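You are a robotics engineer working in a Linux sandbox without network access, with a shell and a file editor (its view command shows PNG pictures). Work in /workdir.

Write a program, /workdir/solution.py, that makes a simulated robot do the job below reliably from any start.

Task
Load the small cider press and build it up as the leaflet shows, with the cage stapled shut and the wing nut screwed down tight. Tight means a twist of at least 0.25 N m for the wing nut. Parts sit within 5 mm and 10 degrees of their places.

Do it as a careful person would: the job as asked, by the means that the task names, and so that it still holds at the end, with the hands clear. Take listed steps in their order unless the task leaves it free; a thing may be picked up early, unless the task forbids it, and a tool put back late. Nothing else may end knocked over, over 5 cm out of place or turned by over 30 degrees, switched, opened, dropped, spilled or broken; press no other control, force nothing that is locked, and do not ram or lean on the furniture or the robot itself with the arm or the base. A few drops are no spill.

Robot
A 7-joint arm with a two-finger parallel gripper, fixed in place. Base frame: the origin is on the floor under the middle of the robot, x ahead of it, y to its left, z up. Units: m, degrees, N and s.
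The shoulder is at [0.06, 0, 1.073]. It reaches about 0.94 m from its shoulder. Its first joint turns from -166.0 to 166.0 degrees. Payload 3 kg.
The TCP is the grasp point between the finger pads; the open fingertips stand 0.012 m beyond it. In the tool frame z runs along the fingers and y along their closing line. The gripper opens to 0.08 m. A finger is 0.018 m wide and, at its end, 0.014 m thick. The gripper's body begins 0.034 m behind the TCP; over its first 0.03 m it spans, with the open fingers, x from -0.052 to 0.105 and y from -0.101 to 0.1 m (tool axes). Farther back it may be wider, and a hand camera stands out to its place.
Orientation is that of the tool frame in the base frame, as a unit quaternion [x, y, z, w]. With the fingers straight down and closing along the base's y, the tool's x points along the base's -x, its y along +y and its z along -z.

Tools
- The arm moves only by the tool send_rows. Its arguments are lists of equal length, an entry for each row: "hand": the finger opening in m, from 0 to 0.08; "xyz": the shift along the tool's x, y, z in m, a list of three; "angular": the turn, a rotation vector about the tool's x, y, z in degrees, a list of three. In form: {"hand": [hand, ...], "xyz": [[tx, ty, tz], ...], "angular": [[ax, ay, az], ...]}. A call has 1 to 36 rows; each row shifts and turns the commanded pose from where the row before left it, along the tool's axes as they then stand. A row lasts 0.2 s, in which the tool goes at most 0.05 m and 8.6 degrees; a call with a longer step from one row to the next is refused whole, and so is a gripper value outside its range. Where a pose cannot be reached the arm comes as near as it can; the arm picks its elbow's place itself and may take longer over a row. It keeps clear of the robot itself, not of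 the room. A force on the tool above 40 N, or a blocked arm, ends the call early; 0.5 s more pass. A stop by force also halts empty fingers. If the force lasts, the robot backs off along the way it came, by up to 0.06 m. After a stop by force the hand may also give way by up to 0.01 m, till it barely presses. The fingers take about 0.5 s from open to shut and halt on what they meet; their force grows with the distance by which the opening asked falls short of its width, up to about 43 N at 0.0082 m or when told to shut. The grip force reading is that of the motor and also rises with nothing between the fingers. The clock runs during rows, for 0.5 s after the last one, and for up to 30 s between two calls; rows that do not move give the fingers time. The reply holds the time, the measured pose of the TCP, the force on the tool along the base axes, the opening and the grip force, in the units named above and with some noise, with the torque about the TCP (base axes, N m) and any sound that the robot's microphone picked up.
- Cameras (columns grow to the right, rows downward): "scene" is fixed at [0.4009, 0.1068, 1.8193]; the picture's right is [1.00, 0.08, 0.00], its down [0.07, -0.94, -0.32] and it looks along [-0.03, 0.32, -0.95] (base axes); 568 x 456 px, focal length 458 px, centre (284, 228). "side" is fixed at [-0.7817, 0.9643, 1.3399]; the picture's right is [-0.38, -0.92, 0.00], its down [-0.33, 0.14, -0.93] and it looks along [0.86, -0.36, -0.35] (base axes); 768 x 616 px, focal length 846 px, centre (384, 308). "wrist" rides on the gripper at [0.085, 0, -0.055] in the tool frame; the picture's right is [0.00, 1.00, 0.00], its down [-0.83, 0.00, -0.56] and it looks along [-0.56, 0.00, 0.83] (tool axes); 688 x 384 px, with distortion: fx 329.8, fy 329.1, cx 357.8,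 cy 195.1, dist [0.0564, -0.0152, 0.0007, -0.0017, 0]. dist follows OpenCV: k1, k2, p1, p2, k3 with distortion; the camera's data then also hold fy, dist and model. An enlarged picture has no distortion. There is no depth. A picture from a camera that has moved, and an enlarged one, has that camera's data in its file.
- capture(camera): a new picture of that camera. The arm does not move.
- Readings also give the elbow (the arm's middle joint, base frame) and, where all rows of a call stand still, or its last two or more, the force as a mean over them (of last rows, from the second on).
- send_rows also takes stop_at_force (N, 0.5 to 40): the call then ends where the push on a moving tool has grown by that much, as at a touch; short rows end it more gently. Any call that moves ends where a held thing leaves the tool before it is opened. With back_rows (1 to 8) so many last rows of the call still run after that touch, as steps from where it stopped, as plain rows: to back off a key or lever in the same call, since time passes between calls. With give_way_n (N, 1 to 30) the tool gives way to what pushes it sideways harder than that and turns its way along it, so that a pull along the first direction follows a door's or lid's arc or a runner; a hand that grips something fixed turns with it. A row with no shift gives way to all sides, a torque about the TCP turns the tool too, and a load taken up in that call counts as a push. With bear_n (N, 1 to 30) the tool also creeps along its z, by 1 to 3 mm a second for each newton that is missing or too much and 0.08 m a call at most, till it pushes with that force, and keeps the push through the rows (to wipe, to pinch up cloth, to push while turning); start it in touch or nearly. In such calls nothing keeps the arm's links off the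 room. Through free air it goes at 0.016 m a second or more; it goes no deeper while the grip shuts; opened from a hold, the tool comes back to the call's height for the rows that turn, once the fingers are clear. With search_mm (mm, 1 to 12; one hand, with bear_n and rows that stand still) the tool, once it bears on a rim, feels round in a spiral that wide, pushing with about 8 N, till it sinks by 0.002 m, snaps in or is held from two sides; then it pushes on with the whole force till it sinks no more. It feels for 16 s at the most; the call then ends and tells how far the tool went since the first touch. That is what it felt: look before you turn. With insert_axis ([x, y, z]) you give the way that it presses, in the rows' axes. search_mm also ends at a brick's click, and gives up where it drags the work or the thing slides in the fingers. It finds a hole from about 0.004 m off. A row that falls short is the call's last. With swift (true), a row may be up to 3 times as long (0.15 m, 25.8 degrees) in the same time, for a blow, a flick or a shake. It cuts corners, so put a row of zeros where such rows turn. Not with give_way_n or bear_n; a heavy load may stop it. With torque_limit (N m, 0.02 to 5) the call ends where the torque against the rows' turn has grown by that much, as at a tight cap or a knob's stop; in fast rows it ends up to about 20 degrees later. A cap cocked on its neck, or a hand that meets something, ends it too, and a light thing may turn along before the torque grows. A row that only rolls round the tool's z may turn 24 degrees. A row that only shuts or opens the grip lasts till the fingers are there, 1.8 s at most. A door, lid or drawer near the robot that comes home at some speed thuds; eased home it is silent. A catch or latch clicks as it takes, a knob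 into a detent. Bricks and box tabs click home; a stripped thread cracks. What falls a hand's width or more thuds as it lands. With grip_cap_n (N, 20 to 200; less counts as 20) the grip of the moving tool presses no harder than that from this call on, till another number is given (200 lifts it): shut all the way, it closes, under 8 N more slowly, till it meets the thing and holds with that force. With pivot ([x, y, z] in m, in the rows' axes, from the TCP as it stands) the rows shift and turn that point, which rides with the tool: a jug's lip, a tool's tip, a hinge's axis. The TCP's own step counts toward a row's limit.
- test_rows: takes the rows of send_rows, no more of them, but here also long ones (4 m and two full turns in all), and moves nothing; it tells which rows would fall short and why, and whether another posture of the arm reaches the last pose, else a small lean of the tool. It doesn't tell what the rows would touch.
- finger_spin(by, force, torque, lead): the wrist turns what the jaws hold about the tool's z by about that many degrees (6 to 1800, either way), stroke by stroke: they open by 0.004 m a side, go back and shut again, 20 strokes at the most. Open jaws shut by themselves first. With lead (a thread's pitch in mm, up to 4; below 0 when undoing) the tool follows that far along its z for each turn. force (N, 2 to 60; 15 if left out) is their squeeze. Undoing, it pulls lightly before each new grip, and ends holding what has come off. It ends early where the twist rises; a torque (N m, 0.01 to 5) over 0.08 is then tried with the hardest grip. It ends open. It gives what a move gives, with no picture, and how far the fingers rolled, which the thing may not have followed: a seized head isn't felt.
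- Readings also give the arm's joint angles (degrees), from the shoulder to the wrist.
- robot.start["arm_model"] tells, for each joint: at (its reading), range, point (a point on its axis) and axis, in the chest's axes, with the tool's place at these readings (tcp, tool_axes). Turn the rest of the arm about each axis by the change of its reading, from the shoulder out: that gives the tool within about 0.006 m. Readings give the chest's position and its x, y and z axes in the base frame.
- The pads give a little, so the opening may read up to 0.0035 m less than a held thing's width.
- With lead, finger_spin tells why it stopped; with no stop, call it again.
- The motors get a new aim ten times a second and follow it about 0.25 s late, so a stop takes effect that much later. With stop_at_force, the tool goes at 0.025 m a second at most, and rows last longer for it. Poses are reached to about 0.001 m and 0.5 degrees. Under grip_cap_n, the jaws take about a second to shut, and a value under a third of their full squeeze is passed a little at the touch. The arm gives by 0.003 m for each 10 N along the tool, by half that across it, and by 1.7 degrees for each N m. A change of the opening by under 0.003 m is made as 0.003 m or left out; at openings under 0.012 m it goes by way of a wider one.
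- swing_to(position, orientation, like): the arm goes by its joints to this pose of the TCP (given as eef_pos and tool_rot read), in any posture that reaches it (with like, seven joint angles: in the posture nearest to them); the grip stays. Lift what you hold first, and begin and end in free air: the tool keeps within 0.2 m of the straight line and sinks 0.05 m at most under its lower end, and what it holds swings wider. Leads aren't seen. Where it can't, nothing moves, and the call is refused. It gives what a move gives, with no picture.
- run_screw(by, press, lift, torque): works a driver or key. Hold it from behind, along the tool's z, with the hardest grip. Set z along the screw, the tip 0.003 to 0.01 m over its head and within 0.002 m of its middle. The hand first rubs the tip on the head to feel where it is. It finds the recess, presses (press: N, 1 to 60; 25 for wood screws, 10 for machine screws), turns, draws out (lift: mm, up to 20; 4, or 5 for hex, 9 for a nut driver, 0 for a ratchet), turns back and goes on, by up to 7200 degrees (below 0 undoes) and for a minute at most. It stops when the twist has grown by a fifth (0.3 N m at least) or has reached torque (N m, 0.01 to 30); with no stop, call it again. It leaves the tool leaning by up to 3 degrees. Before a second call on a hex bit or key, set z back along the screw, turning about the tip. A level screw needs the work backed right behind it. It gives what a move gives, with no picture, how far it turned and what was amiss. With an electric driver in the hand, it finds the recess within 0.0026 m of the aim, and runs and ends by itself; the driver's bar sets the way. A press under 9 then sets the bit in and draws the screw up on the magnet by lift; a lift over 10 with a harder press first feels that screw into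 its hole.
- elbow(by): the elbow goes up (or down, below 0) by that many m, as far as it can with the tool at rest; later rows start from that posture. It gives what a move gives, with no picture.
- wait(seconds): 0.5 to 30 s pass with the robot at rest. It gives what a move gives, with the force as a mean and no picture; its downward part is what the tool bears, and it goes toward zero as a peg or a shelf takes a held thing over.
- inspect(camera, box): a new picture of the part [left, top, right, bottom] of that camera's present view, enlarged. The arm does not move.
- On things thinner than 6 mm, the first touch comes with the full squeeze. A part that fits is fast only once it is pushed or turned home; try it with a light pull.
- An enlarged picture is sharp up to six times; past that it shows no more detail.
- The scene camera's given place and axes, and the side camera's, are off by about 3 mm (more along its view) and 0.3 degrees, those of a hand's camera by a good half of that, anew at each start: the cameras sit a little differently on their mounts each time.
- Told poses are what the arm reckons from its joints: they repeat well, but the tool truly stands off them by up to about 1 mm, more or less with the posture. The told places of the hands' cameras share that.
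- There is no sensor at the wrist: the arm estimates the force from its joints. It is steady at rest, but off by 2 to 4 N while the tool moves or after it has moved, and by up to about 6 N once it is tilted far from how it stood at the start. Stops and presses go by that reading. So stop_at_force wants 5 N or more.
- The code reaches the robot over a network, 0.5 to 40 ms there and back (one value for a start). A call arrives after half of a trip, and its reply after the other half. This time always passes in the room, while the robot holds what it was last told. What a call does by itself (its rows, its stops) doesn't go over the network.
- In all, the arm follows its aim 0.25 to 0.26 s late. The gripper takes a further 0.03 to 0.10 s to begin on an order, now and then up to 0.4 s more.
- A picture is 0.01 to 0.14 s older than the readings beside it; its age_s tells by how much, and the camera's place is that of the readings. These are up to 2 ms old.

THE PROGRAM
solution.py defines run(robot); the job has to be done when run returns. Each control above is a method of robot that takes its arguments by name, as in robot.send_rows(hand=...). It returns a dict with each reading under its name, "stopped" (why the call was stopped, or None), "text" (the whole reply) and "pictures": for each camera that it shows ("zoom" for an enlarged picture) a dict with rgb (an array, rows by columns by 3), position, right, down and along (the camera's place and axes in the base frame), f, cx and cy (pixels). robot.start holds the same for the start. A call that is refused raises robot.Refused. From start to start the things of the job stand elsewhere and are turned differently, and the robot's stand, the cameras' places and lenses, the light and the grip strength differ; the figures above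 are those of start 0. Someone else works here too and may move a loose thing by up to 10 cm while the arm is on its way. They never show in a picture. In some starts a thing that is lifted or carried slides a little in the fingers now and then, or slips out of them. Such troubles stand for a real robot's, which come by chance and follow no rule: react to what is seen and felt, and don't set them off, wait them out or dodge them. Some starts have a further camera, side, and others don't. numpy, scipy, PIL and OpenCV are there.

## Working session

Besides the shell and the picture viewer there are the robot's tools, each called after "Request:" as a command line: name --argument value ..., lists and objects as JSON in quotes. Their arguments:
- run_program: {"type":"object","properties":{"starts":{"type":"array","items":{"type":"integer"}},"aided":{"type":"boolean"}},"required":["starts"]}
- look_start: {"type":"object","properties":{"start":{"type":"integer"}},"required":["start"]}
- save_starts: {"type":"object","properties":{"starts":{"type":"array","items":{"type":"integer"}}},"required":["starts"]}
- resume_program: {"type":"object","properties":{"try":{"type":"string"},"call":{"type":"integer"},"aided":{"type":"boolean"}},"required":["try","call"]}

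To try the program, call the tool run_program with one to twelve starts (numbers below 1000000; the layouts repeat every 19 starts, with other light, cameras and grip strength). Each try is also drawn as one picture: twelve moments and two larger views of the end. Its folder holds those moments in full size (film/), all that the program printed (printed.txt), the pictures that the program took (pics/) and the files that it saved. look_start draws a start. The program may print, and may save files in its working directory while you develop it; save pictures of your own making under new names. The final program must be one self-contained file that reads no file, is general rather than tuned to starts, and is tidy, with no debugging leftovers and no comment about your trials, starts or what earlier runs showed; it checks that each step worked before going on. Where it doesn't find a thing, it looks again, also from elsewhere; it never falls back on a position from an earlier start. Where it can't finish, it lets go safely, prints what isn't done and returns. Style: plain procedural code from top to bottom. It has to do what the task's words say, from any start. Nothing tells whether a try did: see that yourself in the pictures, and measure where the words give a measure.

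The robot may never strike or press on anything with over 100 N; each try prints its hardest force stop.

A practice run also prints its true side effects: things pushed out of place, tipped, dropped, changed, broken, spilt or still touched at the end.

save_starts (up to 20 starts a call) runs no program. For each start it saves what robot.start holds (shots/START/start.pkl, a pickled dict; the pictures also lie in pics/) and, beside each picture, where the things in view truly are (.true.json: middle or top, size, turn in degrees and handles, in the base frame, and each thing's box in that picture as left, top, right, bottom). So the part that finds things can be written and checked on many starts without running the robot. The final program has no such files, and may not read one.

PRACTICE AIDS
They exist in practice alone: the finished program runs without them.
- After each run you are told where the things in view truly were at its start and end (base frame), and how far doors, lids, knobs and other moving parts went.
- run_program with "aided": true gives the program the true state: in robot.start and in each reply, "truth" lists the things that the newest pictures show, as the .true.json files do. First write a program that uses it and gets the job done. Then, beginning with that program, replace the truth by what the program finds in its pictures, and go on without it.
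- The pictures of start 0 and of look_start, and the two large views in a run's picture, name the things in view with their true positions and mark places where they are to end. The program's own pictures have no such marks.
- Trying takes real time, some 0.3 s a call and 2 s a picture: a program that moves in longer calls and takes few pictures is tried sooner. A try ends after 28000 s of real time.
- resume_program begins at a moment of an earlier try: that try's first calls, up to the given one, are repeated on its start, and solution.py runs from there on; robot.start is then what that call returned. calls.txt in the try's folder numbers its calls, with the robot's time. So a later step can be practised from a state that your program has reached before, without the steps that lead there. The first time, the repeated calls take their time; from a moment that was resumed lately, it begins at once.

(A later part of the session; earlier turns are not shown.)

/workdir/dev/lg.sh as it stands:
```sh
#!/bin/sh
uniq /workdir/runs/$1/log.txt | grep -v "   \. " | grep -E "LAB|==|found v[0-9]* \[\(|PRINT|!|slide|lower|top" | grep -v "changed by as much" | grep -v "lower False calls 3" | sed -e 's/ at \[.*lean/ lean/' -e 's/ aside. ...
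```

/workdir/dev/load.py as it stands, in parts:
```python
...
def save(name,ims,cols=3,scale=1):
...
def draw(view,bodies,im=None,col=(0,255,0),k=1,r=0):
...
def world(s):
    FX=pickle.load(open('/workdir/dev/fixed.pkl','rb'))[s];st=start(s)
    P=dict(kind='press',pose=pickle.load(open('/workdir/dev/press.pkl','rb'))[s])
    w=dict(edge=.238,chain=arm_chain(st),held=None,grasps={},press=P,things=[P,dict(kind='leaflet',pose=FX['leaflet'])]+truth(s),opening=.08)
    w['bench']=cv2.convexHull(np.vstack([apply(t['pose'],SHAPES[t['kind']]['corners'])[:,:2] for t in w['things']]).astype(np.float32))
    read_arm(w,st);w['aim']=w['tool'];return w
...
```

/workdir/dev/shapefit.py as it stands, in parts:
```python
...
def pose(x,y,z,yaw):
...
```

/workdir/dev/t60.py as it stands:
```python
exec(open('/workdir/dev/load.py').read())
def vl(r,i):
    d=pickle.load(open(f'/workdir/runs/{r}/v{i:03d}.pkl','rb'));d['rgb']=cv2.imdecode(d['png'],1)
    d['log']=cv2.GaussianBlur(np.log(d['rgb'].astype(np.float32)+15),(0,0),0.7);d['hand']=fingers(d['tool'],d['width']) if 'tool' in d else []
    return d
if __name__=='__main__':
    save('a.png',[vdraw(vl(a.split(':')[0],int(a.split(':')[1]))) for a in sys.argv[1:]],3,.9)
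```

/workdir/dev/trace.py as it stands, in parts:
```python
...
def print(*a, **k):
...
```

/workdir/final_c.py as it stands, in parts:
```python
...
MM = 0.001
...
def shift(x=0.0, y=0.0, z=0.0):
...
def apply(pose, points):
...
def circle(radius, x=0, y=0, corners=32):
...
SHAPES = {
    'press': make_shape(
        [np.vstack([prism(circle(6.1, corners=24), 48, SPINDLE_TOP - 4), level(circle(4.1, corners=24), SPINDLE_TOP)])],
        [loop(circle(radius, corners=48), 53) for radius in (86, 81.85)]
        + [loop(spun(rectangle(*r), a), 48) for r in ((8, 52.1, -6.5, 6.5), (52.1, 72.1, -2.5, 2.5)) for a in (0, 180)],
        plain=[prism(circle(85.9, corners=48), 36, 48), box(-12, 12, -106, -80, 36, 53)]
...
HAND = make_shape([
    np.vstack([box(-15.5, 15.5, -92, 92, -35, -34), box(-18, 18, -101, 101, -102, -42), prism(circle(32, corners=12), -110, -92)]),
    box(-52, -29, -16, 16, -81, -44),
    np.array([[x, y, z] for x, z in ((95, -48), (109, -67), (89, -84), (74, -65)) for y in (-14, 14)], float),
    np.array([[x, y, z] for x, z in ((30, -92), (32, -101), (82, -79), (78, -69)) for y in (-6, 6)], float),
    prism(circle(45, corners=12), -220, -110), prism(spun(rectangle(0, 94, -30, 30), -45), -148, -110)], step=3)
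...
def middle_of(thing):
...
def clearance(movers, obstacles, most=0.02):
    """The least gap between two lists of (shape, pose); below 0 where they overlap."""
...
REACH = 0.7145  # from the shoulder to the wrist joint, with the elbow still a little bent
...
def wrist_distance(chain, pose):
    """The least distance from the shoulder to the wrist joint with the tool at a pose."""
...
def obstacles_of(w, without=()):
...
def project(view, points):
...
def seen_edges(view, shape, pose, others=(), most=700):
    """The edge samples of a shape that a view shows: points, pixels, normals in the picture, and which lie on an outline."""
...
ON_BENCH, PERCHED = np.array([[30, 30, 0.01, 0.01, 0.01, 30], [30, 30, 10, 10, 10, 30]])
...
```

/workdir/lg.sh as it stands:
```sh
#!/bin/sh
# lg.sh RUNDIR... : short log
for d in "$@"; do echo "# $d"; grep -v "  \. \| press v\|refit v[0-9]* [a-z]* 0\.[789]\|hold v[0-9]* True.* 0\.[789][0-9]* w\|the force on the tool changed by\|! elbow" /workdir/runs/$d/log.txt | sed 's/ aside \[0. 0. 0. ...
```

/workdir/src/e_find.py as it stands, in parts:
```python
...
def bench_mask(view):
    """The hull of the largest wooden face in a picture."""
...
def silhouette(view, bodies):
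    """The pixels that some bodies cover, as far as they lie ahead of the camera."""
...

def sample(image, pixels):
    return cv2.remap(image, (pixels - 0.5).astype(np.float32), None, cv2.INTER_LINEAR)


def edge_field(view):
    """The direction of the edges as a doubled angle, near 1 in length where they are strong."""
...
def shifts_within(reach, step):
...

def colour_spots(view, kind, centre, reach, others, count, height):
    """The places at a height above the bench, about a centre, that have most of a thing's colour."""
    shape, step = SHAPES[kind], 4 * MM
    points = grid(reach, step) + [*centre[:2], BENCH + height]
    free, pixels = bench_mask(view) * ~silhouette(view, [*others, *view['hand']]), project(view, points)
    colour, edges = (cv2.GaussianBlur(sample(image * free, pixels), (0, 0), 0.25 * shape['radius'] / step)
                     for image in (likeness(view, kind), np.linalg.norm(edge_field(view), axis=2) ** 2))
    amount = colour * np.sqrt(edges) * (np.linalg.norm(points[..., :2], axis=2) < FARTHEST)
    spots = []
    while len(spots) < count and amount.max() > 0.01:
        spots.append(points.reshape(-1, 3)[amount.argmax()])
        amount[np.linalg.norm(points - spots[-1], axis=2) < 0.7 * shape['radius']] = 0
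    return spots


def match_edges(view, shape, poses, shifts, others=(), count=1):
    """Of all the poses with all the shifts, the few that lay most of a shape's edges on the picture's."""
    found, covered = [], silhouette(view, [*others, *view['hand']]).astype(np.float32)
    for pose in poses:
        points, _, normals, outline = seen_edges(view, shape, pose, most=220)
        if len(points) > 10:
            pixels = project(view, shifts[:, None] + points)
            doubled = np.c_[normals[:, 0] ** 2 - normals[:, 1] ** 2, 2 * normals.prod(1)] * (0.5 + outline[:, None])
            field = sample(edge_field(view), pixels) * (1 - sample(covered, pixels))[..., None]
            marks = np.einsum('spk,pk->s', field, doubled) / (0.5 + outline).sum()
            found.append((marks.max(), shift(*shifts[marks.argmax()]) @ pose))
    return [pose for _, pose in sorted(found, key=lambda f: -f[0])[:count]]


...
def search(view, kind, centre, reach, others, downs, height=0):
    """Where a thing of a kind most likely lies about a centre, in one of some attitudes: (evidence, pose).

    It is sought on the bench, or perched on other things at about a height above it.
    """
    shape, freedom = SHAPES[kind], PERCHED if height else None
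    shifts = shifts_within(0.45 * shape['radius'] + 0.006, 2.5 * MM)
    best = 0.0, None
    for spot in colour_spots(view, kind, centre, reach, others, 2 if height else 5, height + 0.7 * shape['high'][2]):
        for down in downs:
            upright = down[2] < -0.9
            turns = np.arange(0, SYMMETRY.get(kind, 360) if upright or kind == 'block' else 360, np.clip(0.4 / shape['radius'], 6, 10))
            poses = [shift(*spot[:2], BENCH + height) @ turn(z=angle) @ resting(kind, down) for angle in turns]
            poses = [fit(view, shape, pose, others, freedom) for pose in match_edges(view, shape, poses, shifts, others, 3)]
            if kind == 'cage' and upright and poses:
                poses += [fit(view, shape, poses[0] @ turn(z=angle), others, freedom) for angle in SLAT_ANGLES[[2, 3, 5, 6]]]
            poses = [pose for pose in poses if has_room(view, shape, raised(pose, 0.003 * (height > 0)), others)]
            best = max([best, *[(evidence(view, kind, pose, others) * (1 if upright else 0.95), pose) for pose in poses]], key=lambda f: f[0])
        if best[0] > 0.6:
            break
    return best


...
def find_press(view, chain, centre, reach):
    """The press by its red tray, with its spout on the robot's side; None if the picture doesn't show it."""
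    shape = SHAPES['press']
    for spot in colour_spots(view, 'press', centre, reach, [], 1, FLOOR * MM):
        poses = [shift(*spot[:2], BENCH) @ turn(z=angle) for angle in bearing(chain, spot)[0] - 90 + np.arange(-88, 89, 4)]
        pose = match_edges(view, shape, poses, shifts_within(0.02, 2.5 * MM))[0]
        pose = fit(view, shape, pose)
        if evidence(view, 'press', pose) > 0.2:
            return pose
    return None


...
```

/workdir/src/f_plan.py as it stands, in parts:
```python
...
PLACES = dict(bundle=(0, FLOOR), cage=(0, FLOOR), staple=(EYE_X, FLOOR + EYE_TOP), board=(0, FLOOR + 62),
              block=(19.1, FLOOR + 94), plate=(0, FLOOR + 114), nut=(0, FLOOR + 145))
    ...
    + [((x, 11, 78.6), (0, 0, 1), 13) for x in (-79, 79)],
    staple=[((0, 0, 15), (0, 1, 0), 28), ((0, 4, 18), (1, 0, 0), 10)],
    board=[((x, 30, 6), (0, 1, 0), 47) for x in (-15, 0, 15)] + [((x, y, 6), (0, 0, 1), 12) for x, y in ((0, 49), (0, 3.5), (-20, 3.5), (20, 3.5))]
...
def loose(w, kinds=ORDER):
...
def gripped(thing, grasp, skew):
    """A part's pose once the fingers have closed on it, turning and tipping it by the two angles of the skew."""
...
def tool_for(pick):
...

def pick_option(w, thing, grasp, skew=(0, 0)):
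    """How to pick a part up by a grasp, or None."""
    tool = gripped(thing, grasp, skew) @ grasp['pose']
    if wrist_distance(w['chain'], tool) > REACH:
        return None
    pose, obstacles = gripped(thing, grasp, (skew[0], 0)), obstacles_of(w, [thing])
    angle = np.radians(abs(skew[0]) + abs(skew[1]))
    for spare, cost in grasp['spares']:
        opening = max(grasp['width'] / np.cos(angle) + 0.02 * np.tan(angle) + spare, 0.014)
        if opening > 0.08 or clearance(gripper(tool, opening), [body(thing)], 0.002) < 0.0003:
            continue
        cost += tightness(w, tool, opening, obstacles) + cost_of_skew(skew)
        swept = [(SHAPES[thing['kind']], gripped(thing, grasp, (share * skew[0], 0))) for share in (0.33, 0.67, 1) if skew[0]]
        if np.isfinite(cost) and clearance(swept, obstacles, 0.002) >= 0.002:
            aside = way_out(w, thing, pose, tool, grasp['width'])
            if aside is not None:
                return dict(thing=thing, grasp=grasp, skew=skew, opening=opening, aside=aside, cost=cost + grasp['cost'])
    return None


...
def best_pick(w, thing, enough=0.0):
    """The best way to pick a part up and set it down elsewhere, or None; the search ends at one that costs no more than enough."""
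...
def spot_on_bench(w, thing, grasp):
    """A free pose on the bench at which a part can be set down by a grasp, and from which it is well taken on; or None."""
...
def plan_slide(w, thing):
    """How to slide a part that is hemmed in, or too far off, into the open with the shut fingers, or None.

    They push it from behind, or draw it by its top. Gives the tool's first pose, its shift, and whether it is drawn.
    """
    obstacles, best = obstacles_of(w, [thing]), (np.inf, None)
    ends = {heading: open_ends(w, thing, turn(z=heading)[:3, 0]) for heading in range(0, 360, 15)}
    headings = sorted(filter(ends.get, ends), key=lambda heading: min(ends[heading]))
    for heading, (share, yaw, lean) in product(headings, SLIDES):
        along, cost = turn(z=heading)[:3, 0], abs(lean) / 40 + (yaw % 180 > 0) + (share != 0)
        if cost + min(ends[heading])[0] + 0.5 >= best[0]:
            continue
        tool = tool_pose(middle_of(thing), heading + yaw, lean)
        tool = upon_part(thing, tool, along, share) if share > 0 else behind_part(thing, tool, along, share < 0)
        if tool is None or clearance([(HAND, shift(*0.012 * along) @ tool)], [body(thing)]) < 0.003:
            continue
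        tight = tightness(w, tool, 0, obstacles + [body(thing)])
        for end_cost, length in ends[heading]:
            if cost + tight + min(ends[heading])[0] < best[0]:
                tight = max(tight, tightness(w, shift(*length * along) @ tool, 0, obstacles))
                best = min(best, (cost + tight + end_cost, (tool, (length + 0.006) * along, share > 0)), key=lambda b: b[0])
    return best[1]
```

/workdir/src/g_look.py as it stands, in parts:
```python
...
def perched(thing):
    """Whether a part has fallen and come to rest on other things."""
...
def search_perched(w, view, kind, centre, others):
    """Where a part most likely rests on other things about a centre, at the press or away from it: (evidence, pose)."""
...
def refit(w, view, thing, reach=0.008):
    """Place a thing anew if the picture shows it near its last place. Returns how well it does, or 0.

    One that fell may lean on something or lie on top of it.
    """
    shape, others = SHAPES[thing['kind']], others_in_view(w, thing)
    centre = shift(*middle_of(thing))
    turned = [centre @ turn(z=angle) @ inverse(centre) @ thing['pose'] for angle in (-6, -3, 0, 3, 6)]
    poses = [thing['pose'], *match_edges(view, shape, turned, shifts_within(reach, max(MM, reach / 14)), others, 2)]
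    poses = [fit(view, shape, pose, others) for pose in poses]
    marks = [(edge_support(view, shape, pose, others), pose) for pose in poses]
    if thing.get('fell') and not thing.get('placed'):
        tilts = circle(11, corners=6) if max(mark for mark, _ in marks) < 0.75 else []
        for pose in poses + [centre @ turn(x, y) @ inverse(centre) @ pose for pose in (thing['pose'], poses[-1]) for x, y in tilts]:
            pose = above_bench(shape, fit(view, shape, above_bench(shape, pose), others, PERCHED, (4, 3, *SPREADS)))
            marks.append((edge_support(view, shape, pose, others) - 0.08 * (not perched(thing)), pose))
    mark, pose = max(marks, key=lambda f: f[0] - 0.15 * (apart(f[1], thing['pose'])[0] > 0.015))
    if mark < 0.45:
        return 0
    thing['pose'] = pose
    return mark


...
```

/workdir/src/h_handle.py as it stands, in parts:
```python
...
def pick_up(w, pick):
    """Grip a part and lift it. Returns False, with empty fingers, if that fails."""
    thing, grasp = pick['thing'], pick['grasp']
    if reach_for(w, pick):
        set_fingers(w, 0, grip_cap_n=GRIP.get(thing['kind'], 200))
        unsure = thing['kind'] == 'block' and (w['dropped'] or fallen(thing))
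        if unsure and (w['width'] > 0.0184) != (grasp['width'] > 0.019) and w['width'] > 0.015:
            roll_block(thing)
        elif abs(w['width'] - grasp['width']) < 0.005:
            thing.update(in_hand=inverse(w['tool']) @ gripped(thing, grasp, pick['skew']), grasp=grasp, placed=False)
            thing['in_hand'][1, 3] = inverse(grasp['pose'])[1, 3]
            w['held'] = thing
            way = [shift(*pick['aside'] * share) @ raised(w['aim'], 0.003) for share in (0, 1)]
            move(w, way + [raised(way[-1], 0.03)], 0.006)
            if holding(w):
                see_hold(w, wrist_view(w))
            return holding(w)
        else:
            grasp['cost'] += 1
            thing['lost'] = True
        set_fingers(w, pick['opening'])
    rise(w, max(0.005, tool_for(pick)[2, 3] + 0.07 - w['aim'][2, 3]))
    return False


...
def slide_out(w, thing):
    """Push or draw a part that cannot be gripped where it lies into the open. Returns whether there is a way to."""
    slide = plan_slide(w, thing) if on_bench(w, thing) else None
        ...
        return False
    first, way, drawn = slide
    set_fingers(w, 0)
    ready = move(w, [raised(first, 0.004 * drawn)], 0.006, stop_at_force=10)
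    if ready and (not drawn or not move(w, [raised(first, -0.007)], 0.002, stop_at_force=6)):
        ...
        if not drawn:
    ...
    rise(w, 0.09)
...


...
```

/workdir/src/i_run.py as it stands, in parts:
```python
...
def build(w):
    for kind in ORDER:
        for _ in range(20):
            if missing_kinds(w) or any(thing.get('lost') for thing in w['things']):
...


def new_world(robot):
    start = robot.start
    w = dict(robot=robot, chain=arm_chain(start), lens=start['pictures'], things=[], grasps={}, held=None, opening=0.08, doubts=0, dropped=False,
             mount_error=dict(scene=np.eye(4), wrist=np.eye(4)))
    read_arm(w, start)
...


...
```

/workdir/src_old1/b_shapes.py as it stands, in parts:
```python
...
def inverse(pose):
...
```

View /workdir/a.png

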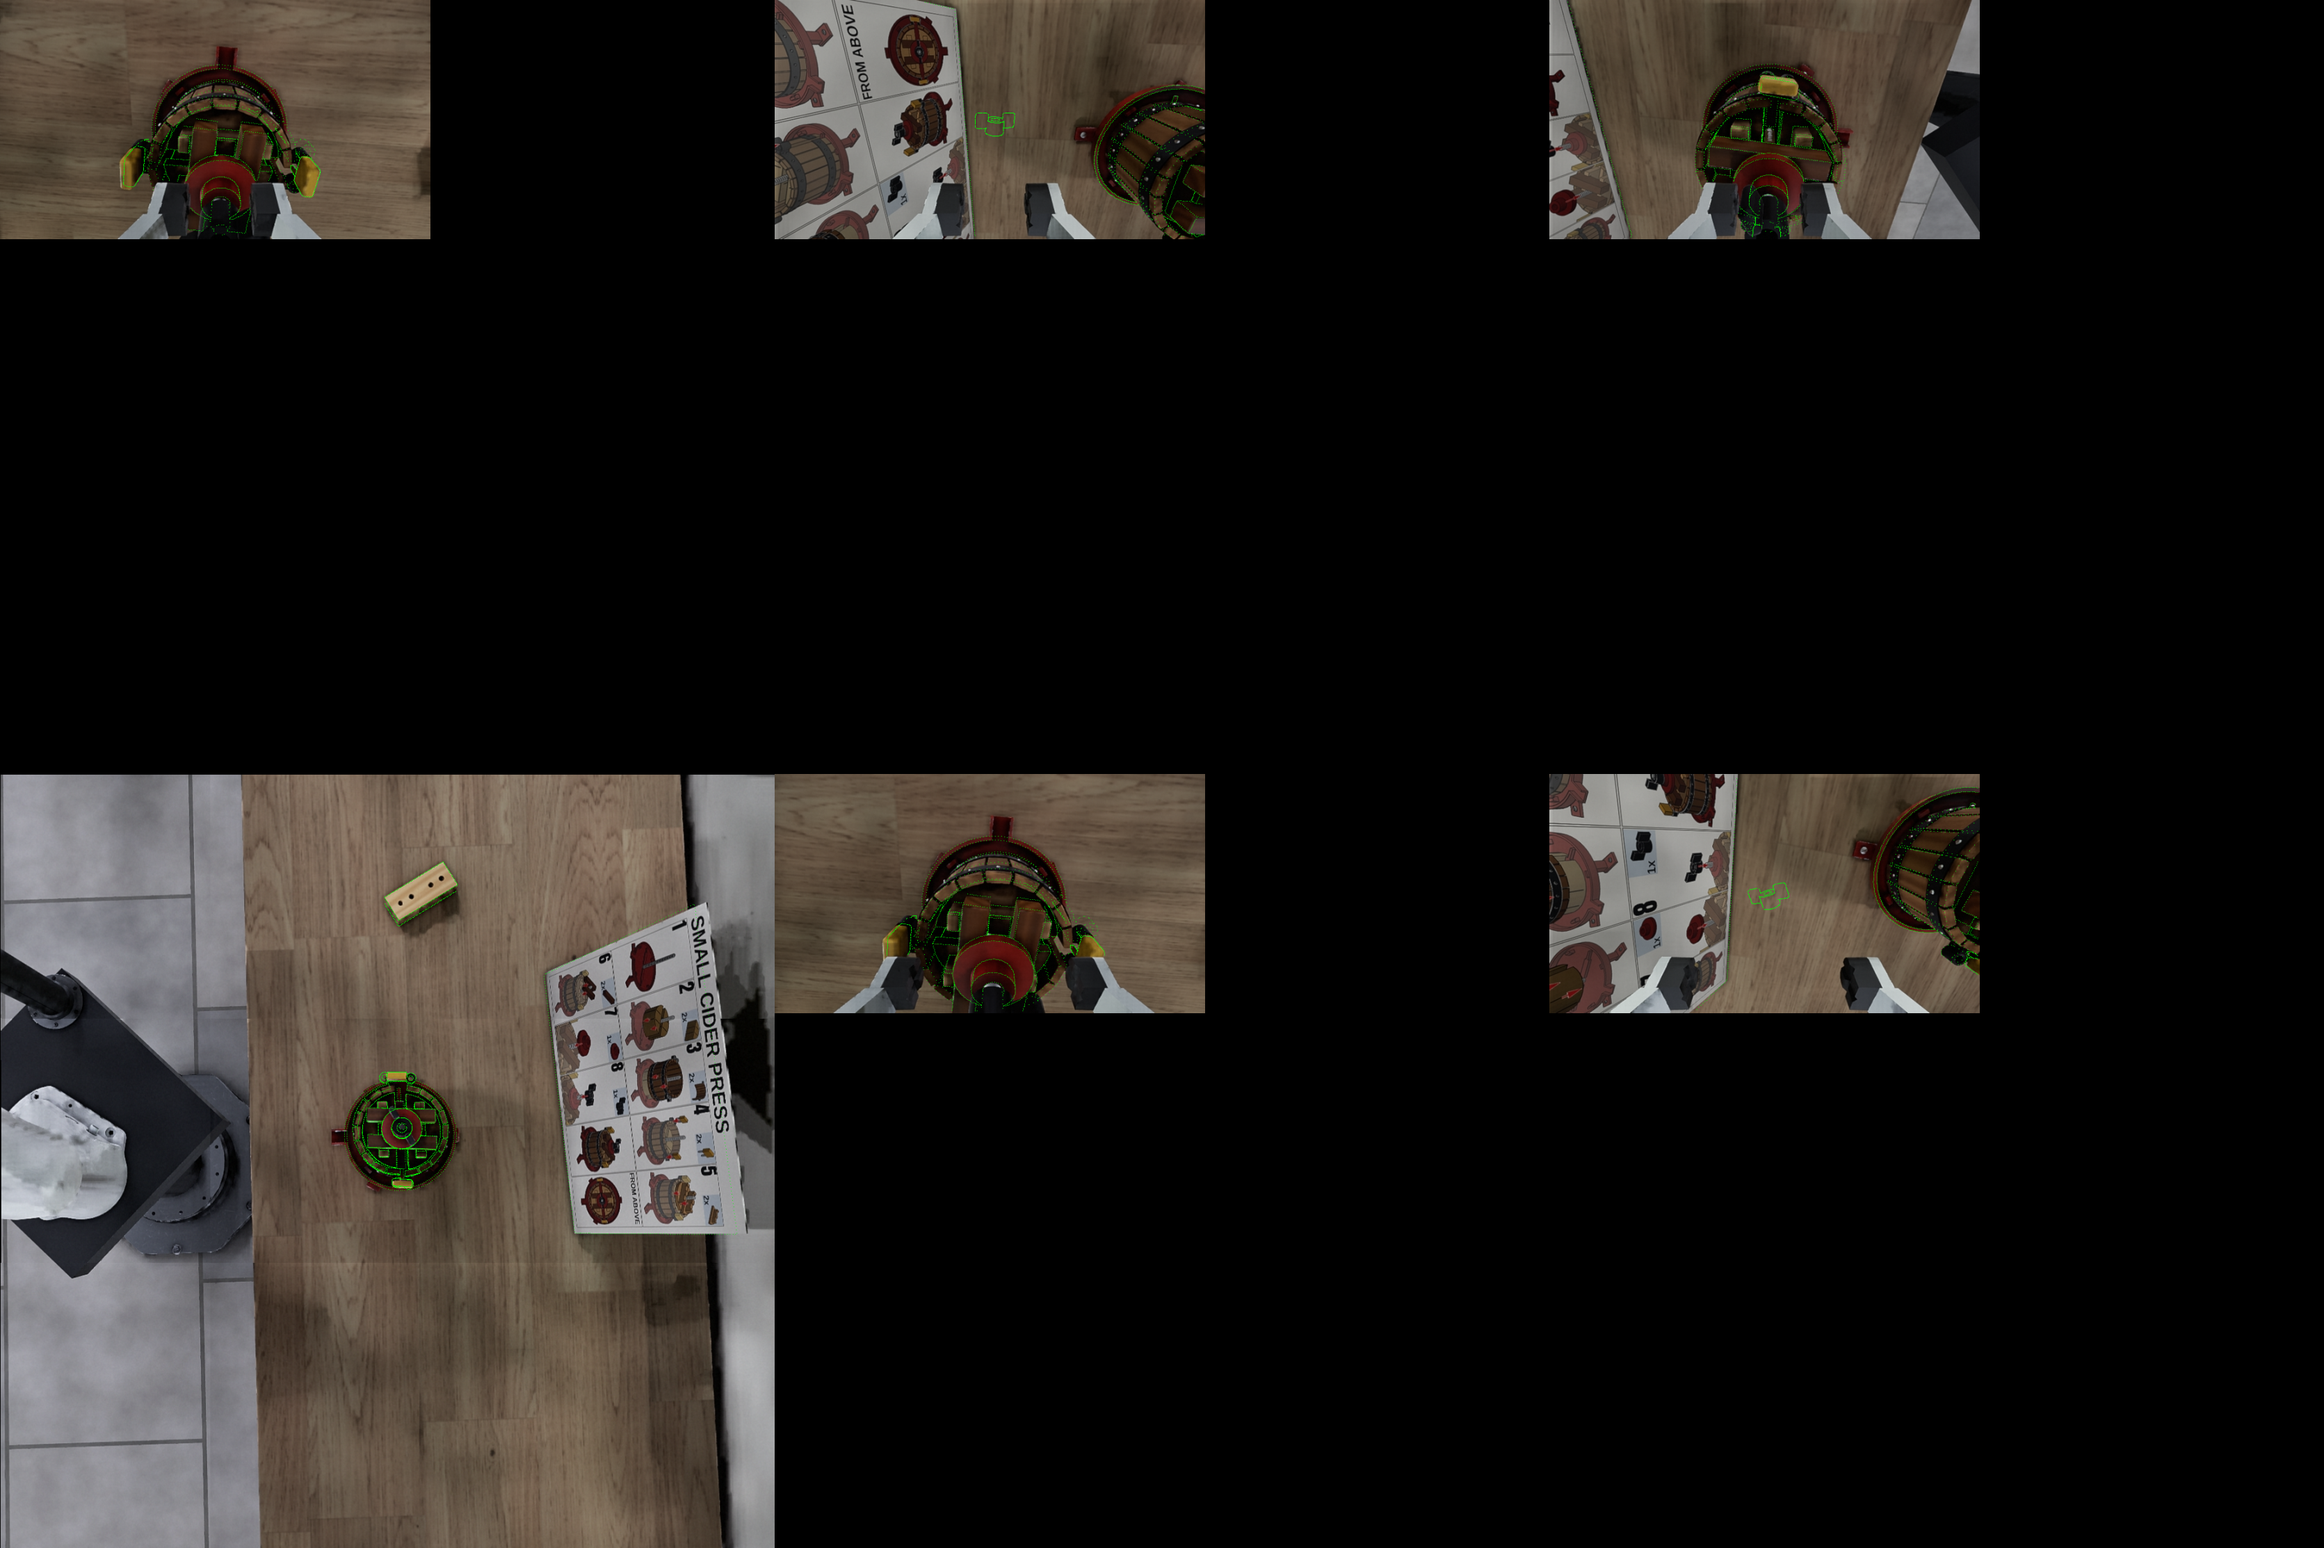

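```bash
cd /workdir && export OMP_NUM_THREADS=1 OPENBLAS_NUM_THREADS=1 && dev/lg.sh 075_start7 | tail -12 | cut -c1-130; ls runs/075_start7/v*.pkl | tail -1; grep -n "refit" runs/075_start7/log.txt | tail -32 | cut -c1-50 | tr '\n' ';'; sed -n '/^\[409 /,/^\[511 /p' runs/075_start4/log.txt | grep -v "  \. " | cut -c1-110 | tail -32
```

```text
[214 442s] PRINT board True [-0.5  1.   0. ] 0.2
[214 444s] == pick board [0.187, 0.747, 0.758] lean 17 skew (0, 0) cost 4.1
[243 495s] PRINT board True [-0.1 -0.1  0. ] 0.3
[243 497s] == pick block [0.08, 0.637, 0.75] lean 0 skew (0, 0) cost 0.9
[265 535s] PRINT block True [-0.4  0.5  0. ] 0.1
[265 536s] == pick block [0.378, 0.308, 0.75] lean 17 skew (0, 0) cost 1.4
[286 571s] PRINT block True [-0.1 -0.2  0. ] 0.5
[286 572s] == pick plate [0.767, 0.179, 0.751] lean 0 skew (0, 0) cost 0.0
[300 591s] LAB drop plate row 17 of 21 from press 47 height 240
[303 593s] == look round ['plate']
[381 719s] found v88 [('plate', [0.641, 0.351, 0.768], -45, None)]
[408 757s] PRINT Not done: a plate is not to be found. Still to be fitted: plate, nut.
runs/075_start7/v098.pkl
266:[249 506s] refit v55 block 0.73 [ 1.4 -2.1 -0.;268:[251 509s] refit v56 block 0.73 [ 0.   0.3 -0.;285:[265 534s] refit v59 block 0.82 [-0.2  0.5  0.;290:[268 543s] refit v60 block 0.68 [ 0.4  1.5 -0.;292:[270 545s] refit v61 block 0.81 [ 0.  -0.5 -0.;310:[286 571s] refit v64 block 0.8 [ 0.  -0.2  0. ;316:[291 577s] refit v65 plate 0.78 [-2.3  1.4  0.;318:[293 580s] refit v66 plate 0.83 [-0.2 -0.   0.;335:[306 600s] refit v68 plate 0 [0. 0. 0.] [ 0. -;338:[308 604s] refit v69 plate 0 [0. 0. 0.] [ 0. -;341:[310 611s] refit v70 plate 0 [0. 0. 0.] [ 0. -;350:[334 633s] refit v72 plate 0 [0. 0. 0.] [ 0. -;353:[336 639s] refit v73 plate 0 [0. 0. 0.] [ 0. -;356:[338 642s] refit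 v74 plate 0 [0. 0. 0.] [ 0. -;359:[340 644s] refit v75 plate 0 [0. 0. 0.] [ 0. -;362:[342 647s] refit v76 plate 0 [0. 0. 0.] [ 0. -;365:[344 650s] refit v77 plate 0 [0. 0. 0.] [ 0. -;368:[346 653s] refit v78 plate 0 [0. 0. 0.] [ 0. -;371:[348 656s] refit v79 plate 0 [0. 0. 0.] [ 0. -;374:[350 659s] refit v80 plate 0 [0. 0. 0.] [ 0. -;389:[383 723s] refit v89 plate 0 [0. 0. 0.] [-0.  ;390:[383 723s] refit v89 plate 0 [0. 0. 0.] [-0.  ;393:[388 731s] refit v90 plate 0 [0. 0. 0.] [-0.  ;394:[388 731s] refit v90 plate 0 [0. 0. 0.] [-0.  ;396:[390 737s] refit v91 plate 0 [0. 0. 0.] [ 0. -;399:[392 740s] refit v92 plate 0 [0. 0. 0.] [ 0. -;403:[396 744s] refit v93 plate 0 [0. 0. 0.] [ 0. -;406:[398 745s] refit v94 plate 0 [0. 0. 0.] [ 0. -;409:[400 748s] refit v95 plate 0 [0. 0. 0.] [ 0. -;413:[404 752s] refit v96 plate 0 [0. 0. 0.] [ 0. -;416:[406 755s] refit v97 plate 0 [0. 0. 0.] [ 0. -;419:[408 757s] refit v98 plate 0 [0. 0. 0.] [ 0. -;[459 917s] refit v101 block 0.59 [ 5.   0.7 -0. ] [0.  0.  8.4]
[459 920s] refit v101 block 0 [ 0.  0. -0.] [ 0. -0. -0.]
[459 920s] refit v101 block 0 [-0.  0.  0.] [-0.  0. -0.]
[459 920s] found v101 []
[461 927s] refit v102 block 0 [ 0.  0. -0.] [ 0. -0. -0.]
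[461 927s] refit v102 block 0 [-0.  0.  0.] [-0.  0. -0.]
[461 927s] found v102 []
[466 938s] refit v103 block 0 [ 0.  0. -0.] [ 0. -0. -0.]
[466 938s] refit v103 block 0 [-0.  0.  0.] [-0.  0. -0.]
[466 938s] found v103 []
[468 944s] refit v104 block 0 [ 0.  0. -0.] [ 0. -0. -0.]
[468 944s] refit v104 block 0 [-0.  0.  0.] [-0.  0. -0.]
[468 944s] found v104 []
[470 950s] refit v105 block 0 [ 0.  0. -0.] [ 0. -0. -0.]
[470 950s] refit v105 block 0 [-0.  0.  0.] [-0.  0. -0.]
[470 950s] found v105 []
[472 961s] == pick block [0.378, 0.452, 0.886] at [ 0. 38. 20.] lean 0 skew (0, 0) cost 0.8 aside [0. 0. 0.] t
[475 970s] refit v107 block 0.95 [-0.2 -9.5 12.9] [-5.2 -4.6 -0.5]
[476 972s] == pick block [0.383, 0.458, 0.9] at [  0. -38.  20.] lean 0 skew (0, 0) cost 0.9 aside [0. 0. 0.] 
[479 977s] refit v108 block 0.79 [-1.3  4.9  4.4] [ 6.6  1.6 -0.2]
[481 992s] refit v109 block 0.83 [ 0.1 -3.1 -5.6] [-0.7  2.2  0.1]
[483 996s] == pick block [0.383, 0.456, 0.898] at [  0. -38.  20.] lean 0 skew (0, 0) cost 0.8 aside [0. 0. 0.
[486 998s] refit v110 block 0.87 [-0.1 14.7  1.2] [-0.1 -0.   0.4]
[487 1000s] == pick block [0.371, 0.447, 0.898] at [ 0. 38. 20.] lean 0 skew (0, 0) cost 0.8 aside [0. 0. 0.] 
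[490 1005s] refit v111 block 0.94 [  0.  -16.9   2.9] [-7.1 -0.9 -0.5]
[491 1007s] == pick block [0.383, 0.457, 0.902] at [  0. -38.  20.] lean 0 skew (0, 0) cost 0.8 aside [0. 0. 0
[494 1013s] refit v112 block 0.78 [0.1 3.3 0.6] [10.6 -0.3  0. ]
[495 1028s] == pick block [0.382, 0.456, 0.902] at [  0. -38.  20.] lean 0 skew (0, 0) cost 0.8 aside [0. 0. 0
[498 1031s] refit v113 block 0.93 [-0.2 14.7  0.3] [-0.  -0.   0.1]
[499 1033s] == pick block [0.37, 0.447, 0.902] at [  0. -38.  20.] lean 0 skew (0, 0) cost 0.8 aside [0. 0. 0.
[502 1036s] refit v114 block 0.93 [-0.3  1.8  0. ] [-0.  -0.   0.3]
[504 1038s] refit v115 block 0.95 [ 0.9 -0.7 -5.3] [-3.   0.  -0.4]
```

```bash
cd /workdir && export OMP_NUM_THREADS=1 OPENBLAS_NUM_THREADS=1 && python3 dev/t60.py 075_start7:81 075_start7:82 075_start7:83 075_start4:106 075_start4:107 075_start4:110
```

```text
(no output)
```

View /workdir/a.png

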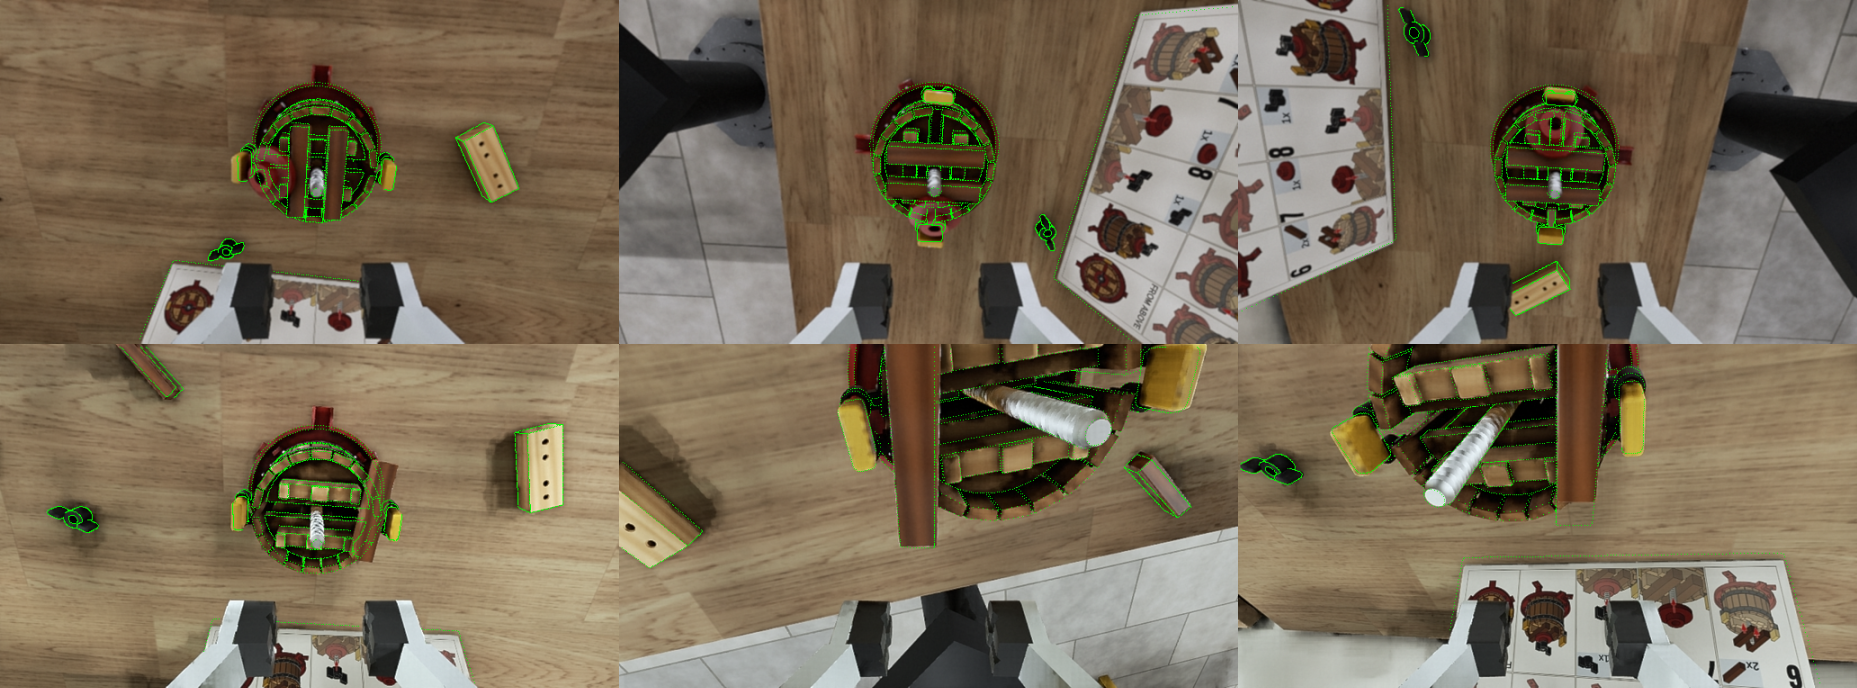

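```bash
cd /workdir && cp -r src src_old11 && export OMP_NUM_THREADS=1 OPENBLAS_NUM_THREADS=1 && cat > dev/e80.py <<'E'
import sys; sys.path.insert(0,'dev'); from ed import sub
sub('f_plan.py',"staple=[((0, 0, 15), (0, 1, 0), 28), ((0, 4, 18), (1, 0, 0), 10)],","staple=[((0, 0, 15), (0, 1, 0), 28), ((0, 4, 18), (1, 0, 0), 10), ((0, 0, -13), (0, 1, 0), 25)],")
sub('f_plan.py','''def pick_option(w, thing, grasp, skew=(0, 0)):
    """How to pick a part up by a grasp, or None."""
    tool = gripped(thing, grasp, skew) @ grasp['pose']
    if wrist_distance(w['chain'], tool) > REACH:
''','''def tried_in_vain(w, tool):
    """Whether the fingers have twice been at about this pose without getting a part away from there."""
    return sum(np.linalg.norm(pose[:3, 3] - tool[:3, 3]) < 0.012 and abs(pose[:3, 1] @ tool[:3, 1]) > 0.98 for pose in w['tried']) > 1


def pick_option(w, thing, grasp, skew=(0, 0)):
    """How to pick a part up by a grasp, or None."""
    tool = gripped(thing, grasp, skew) @ grasp['pose']
    if wrist_distance(w['chain'], tool) > REACH or tried_in_vain(w, tool):
''')
sub('f_plan.py',"        if tool is None or clearance([(HAND, shift(*0.012","        if tool is None or tried_in_vain(w, tool) or clearance([(HAND, shift(*0.012")
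sub('h_handle.py',"""            grasp['cost'] += 1
            thing['lost'] = True
""","""            grasp['cost'] += 1
            thing['lost'] = True
            w['tried'].append(w['tool'])
""")
sub('h_handle.py',"""    first, way, drawn = slide
""","""    first, way, drawn = slide
    w['tried'].append(first)
""")
sub('i_run.py',"""things=[], grasps={}, held=None, opening=0.08, doubts=0, dropped=False,
             mount_error""","""things=[], grasps={}, tried=[], held=None, opening=0.08,
             doubts=0, dropped=False, mount_error""")
sub('i_run.py',"for _ in range(20):","for _ in range(30):")
E
python3 dev/e80.py; sed -i "s/w=dict(edge=.238,/w=dict(tried=[],edge=.238,/" dev/load.py
cat > dev/t70.py <<'E'
exec(open('/workdir/dev/load.py').read())
np.set_printoptions(precision=1,suppress=True,linewidth=200)
for f in ('075_start3/w198','075_start3/w390','075_start3/w180','075_start12/w196','075_start12/w208'):
    w=pickle.load(open(f'/workdir/runs/{f}.pkl','rb'));w['grasps']={};w['tried']=[]
    t=[t for t in loose(w,['staple']) if t.get('fell')][0]
    for k in range(3):
        p=best_pick(w,t,1.5)
        print(f,p and ((p['grasp']['pose'][:3,3]/MM),p['grasp']['lean'],p['skew'],round(p['cost'],1),round(p['grasp']['later'],1),p['aside']/MM, spot_on_bench(w,t,p['grasp']) is not None))
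        if not p: break
        w['tried']+=[tool_for(p)]*2
E
python3 dev/t70.py
```

```text
075_start3/w198 (array([ -9.8,   0. , -13. ]), 45, (0, 0), np.float64(13.9), np.float64(10.0), array([-6.8, 18.8,  0. ]), True)
075_start3/w198 None
075_start3/w390 None
075_start3/w180 (array([ -9.8,   0. , -13. ]), 45, (0, 0), np.float64(13.3), np.float64(10.0), array([0., 0., 0.]), True)
075_start3/w180 (array([ -9.8,   0. , -13. ]), 45, (20, 0), np.float64(15.0), np.float64(10.0), array([0., 0., 0.]), True)
075_start3/w180 (array([ -9.8,   0. , -13. ]), 45, (-20, 0), np.float64(15.0), np.float64(10.0), array([0., 0., 0.]), True)
075_start12/w196 None
075_start12/w208 (array([-10.3,   0. , -13. ]), 31, (20, 0), np.float64(14.7), np.float64(10.0), array([0., 0., 0.]), True)
075_start12/w208 (array([-10.2,   0. , -13. ]), 38, (35, 0), np.float64(16.1), np.float64(10.0), array([0., 0., 0.]), True)
075_start12/w208 (array([-10.2,   0. ,  15. ]), 38, (35, 0), np.float64(17.3), np.float64(10.0), array([0., 0., 0.]), True)
```

```bash
cd /workdir && for f in runs/0[5-7]*_start*/log.txt; do grep -H "LAB drop" $f | awk '{for(i=1;i<=NF;i++) if($i=="press" && $(i+1)<100) print $0}' ; done | sed -e 's#runs/##' -e 's#/log.txt:# #' | cut -c1-100
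```

```text
069_start1 [38 81s] LAB drop bundle row 19 of 32 from press 66 height 137
069_start11 [63 117s] LAB drop bundle row 24 of 28 from press 62 height 73
069_start17 [120 245s] LAB drop cage row 20 of 24 from press 91 height 72
069_start6 [46 95s] LAB drop bundle row 11 of 20 from press 38 height 141
070_start1 [260 506s] LAB drop board row 13 of 16 from press 66 height 169
070_start1 [496 1052s] LAB drop board row 12 of 15 from press 69 height 168
070_start11 [208 391s] LAB drop staple row 13 of 15 from press 74 height 171
070_start17 [43 82s] LAB drop bundle row 10 of 14 from press 90 height 73
070_start17 [84 160s] LAB drop bundle row 17 of 28 from press 38 height 155
070_start17 [101 188s] LAB drop bundle row 3 of 6 from press 66 height 73
071_start1 [37 78s] LAB drop bundle row 30 of 32 from press 40 height 87
071_start11 [85 129s] LAB drop bundle row 17 of 19 from press 54 height 72
071_start11 [128 194s] LAB drop cage row 17 of 20 from press 75 height 69
071_start7 [162 250s] LAB drop cage row 4 of 8 from press 88 height 69
072_start10 [229 374s] LAB drop block row 13 of 20 from press 43 height 183
072_start6 [293 525s] LAB drop block row 15 of 23 from press 19 height 223
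075_start1 [557 1337s] LAB drop plate row 14 of 16 from press 2 height 250
075_start15 [105 201s] LAB drop cage row 21 of 24 from press 41 height 91
075_start15 [903 1603s] LAB drop nut row 18 of 20 from press 3 height 246
075_start4 [101 189s] LAB drop cage row 24 of 35 from press 40 height 172
075_start4 [190 439s] LAB drop staple row 20 of 23 from press 87 height 166
075_start4 [308 639s] LAB drop board row 16 of 24 from press 99 height 160
075_start4 [409 818s] LAB drop block row 12 of 15 from press 71 height 178
075_start7 [300 591s] LAB drop plate row 17 of 21 from press 47 height 240
```

```bash
cd /workdir && export OMP_NUM_THREADS=1 OPENBLAS_NUM_THREADS=1 && cat > dev/e81.py <<'E'
import sys; sys.path.insert(0,'dev'); from ed import sub
sub('e_find.py','''def sample(image, pixels):''','''def unexplained(view, others, on_top=False):
    """The pixels at which a missing thing may show: beside the known ones or, if it may lie on top of them, beside their edges."""
    known = silhouette(view, view['hand'] if on_top else [*others, *view['hand']]).astype(np.uint8)
    for i, (shape, pose) in enumerate(others if on_top else []):
        for pixel in seen_edges(view, shape, pose, [*others[:i], *others[i + 1:]], most=5000)[1]:
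            cv2.circle(known, pixel.astype(int), 2, 1, -1)
    return 1 - known.astype(np.float32)


def sample(image, pixels):''')
sub('e_find.py','''def colour_spots(view, kind, centre, reach, others, count, height):
    """The places at a height above the bench, about a centre, that have most of a thing's colour."""''','''def colour_spots(view, kind, centre, reach, free, count, height):
    """The places at a height above the bench, about a centre, at which the free pixels have most of a thing's colour."""''')
sub('e_find.py',"free, pixels = bench_mask(view) * ~silhouette(view, [*others, *view['hand']]), project(view, points)","free, pixels = bench_mask(view) * free, project(view, points)")
sub('e_find.py','''def match_edges(view, shape, poses, shifts, others=(), count=1):
    """Of all the poses with all the shifts, the few that lay most of a shape's edges on the picture's."""
    found, covered = [], silhouette(view, [*others, *view['hand']]).astype(np.float32)
''','''def match_edges(view, shape, poses, shifts, free=None, count=1):
    """Of all the poses with all the shifts, the few that lay most of a shape's edges on the picture's, at its free pixels."""
    found, edges = [], edge_field(view) * (unexplained(view, []) if free is None else free)[..., None]
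''')
sub('e_find.py','''            field = sample(edge_field(view), pixels) * (1 - sample(covered, pixels))[..., None]
            marks = np.einsum('spk,pk->s', field, doubled) / (0.5 + outline).sum()''','''            marks = np.einsum('spk,pk->s', sample(edges, pixels), doubled) / (0.5 + outline).sum()''')
sub('e_find.py',"shape, freedom = SHAPES[kind], PERCHED if height else None","shape, freedom, free = SHAPES[kind], PERCHED if height else None, unexplained(view, others, height > 0)")
sub('e_find.py',"colour_spots(view, kind, centre, reach, others, 2 if","colour_spots(view, kind, centre, reach, free, 2 if")
sub('e_find.py',"match_edges(view, shape, poses, shifts, others, 3)","match_edges(view, shape, poses, shifts, free, 3)")
sub('e_find.py',"colour_spots(view, 'press', centre, reach, [], 1,","colour_spots(view, 'press', centre, reach, unexplained(view, []), 1,")
sub('g_look.py',"shifts_within(reach, max(MM, reach / 14)), others, 2)]","shifts_within(reach, max(MM, reach / 14)), free, 2)]")
sub('g_look.py',"    centre = shift(*middle_of(thing))\n","    centre, free = shift(*middle_of(thing)), unexplained(view, others, perched(thing))\n")
E
python3 dev/e81.py; grep -n "match_edges\|colour_spots" src/*.py | cut -c1-170
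cat > dev/t71.py <<'E'
exec(open('/workdir/dev/t60.py').read().split("if __name__")[0])
import time
ims=[]
for a in sys.argv[1:]:
    r,i,kind=a.split(':');v=vl(r,int(i));th=v['things'];w=dict(things=th,press=th[0],held=None)
    t0=time.time();c=apply(th[0]['pose'],[0,0,PLACES[kind][1]*MM])
    m,p=search_perched(w,v,kind,c,obstacles_of(w))
    print(a,round(m,2),p is not None and (apply(inverse(th[0]['pose'])@p,SHAPES[kind]['middle'])/MM).round(),p is not None and (-p[2,:3]).round(2),round(time.time()-t0))
    im=v['rgb'] if p is None else draw(v,[(SHAPES[kind],p)])
    ims.append(cv2.resize(im[40:300,220:500],None,fx=2,fy=2))
save('a.png',ims,4,.8)
E
python3 dev/t71.py 075_start7:81:plate 075_start7:82:plate 075_start7:83:plate 075_start4:106:block 075_start7:81:nut 075_start7:82:block 075_start7:83:board 075_start7:83:staple
```

```text
src/e_find.py:88:def colour_spots(view, kind, centre, reach, free, count, height):
src/e_find.py:103:def match_edges(view, shape, poses, shifts, free=None, count=1):
src/e_find.py:150:    for spot in colour_spots(view, kind, centre, reach, free, 2 if height else 5, height + 0.7 * shape['high'][2]):
src/e_find.py:155:            poses = [fit(view, shape, pose, others, freedom) for pose in match_edges(view, shape, poses, shifts, free, 3)]
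src/e_find.py:181:    for spot in colour_spots(view, 'press', centre, reach, unexplained(view, []), 1, FLOOR * MM):
src/e_find.py:183:        pose = match_edges(view, shape, poses, shifts_within(0.02, 2.5 * MM))[0]
src/g_look.py:46:    press = match_edges(views[1], shape, [press], shifts_within(0.018, MM))[0]
src/g_look.py:108:    poses = [thing['pose'], *match_edges(view, shape, turned, shifts_within(reach, max(MM, reach / 14)), free, 2)]
src/g_look.py:248:        poses = [best, *match_edges(view, shape, [tool @ turn(y=angle) @ held['in_hand'] for angle in range(-24, 25, 4)], slides, count=4),
src/g_look.py:249:                 *match_edges(view, shape, [last], slides)]
src/g_look.py:252:        for pose in match_edges(view, shape, turned, shifts_within(0.012, 1.5 * MM) @ view['pose'][:3, :3].T, count=12):
075_start7:81:plate 0.6 [ 50.   2. 160.] [ 0.31 -0.34 -0.89] 8
075_start7:82:plate 0.34 [ 43.   3. 146.] [0.2  0.03 0.98] 8
075_start7:83:plate 0.63 [ 49.   3. 148.] [-0.01  0.01  1.  ] 7
075_start4:106:block 0.91 [-53. -13. 146.] [ 0.17  0.1  -0.98] 6
075_start7:81:nut 0.25 [ 89.  85. 180.] [-0.28  0.04 -0.96] 13
075_start7:82:block 0.72 [-10.   2. 161.] [-0.16 -0.01 -0.99] 7
075_start7:83:board 0.29 [-158.    8.  123.] [-0.01  0.69  0.72] 28
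075_start7:83:staple 0.94 [ 84.   1. 150.] [ 0.07  0.01 -1.  ] 8
```

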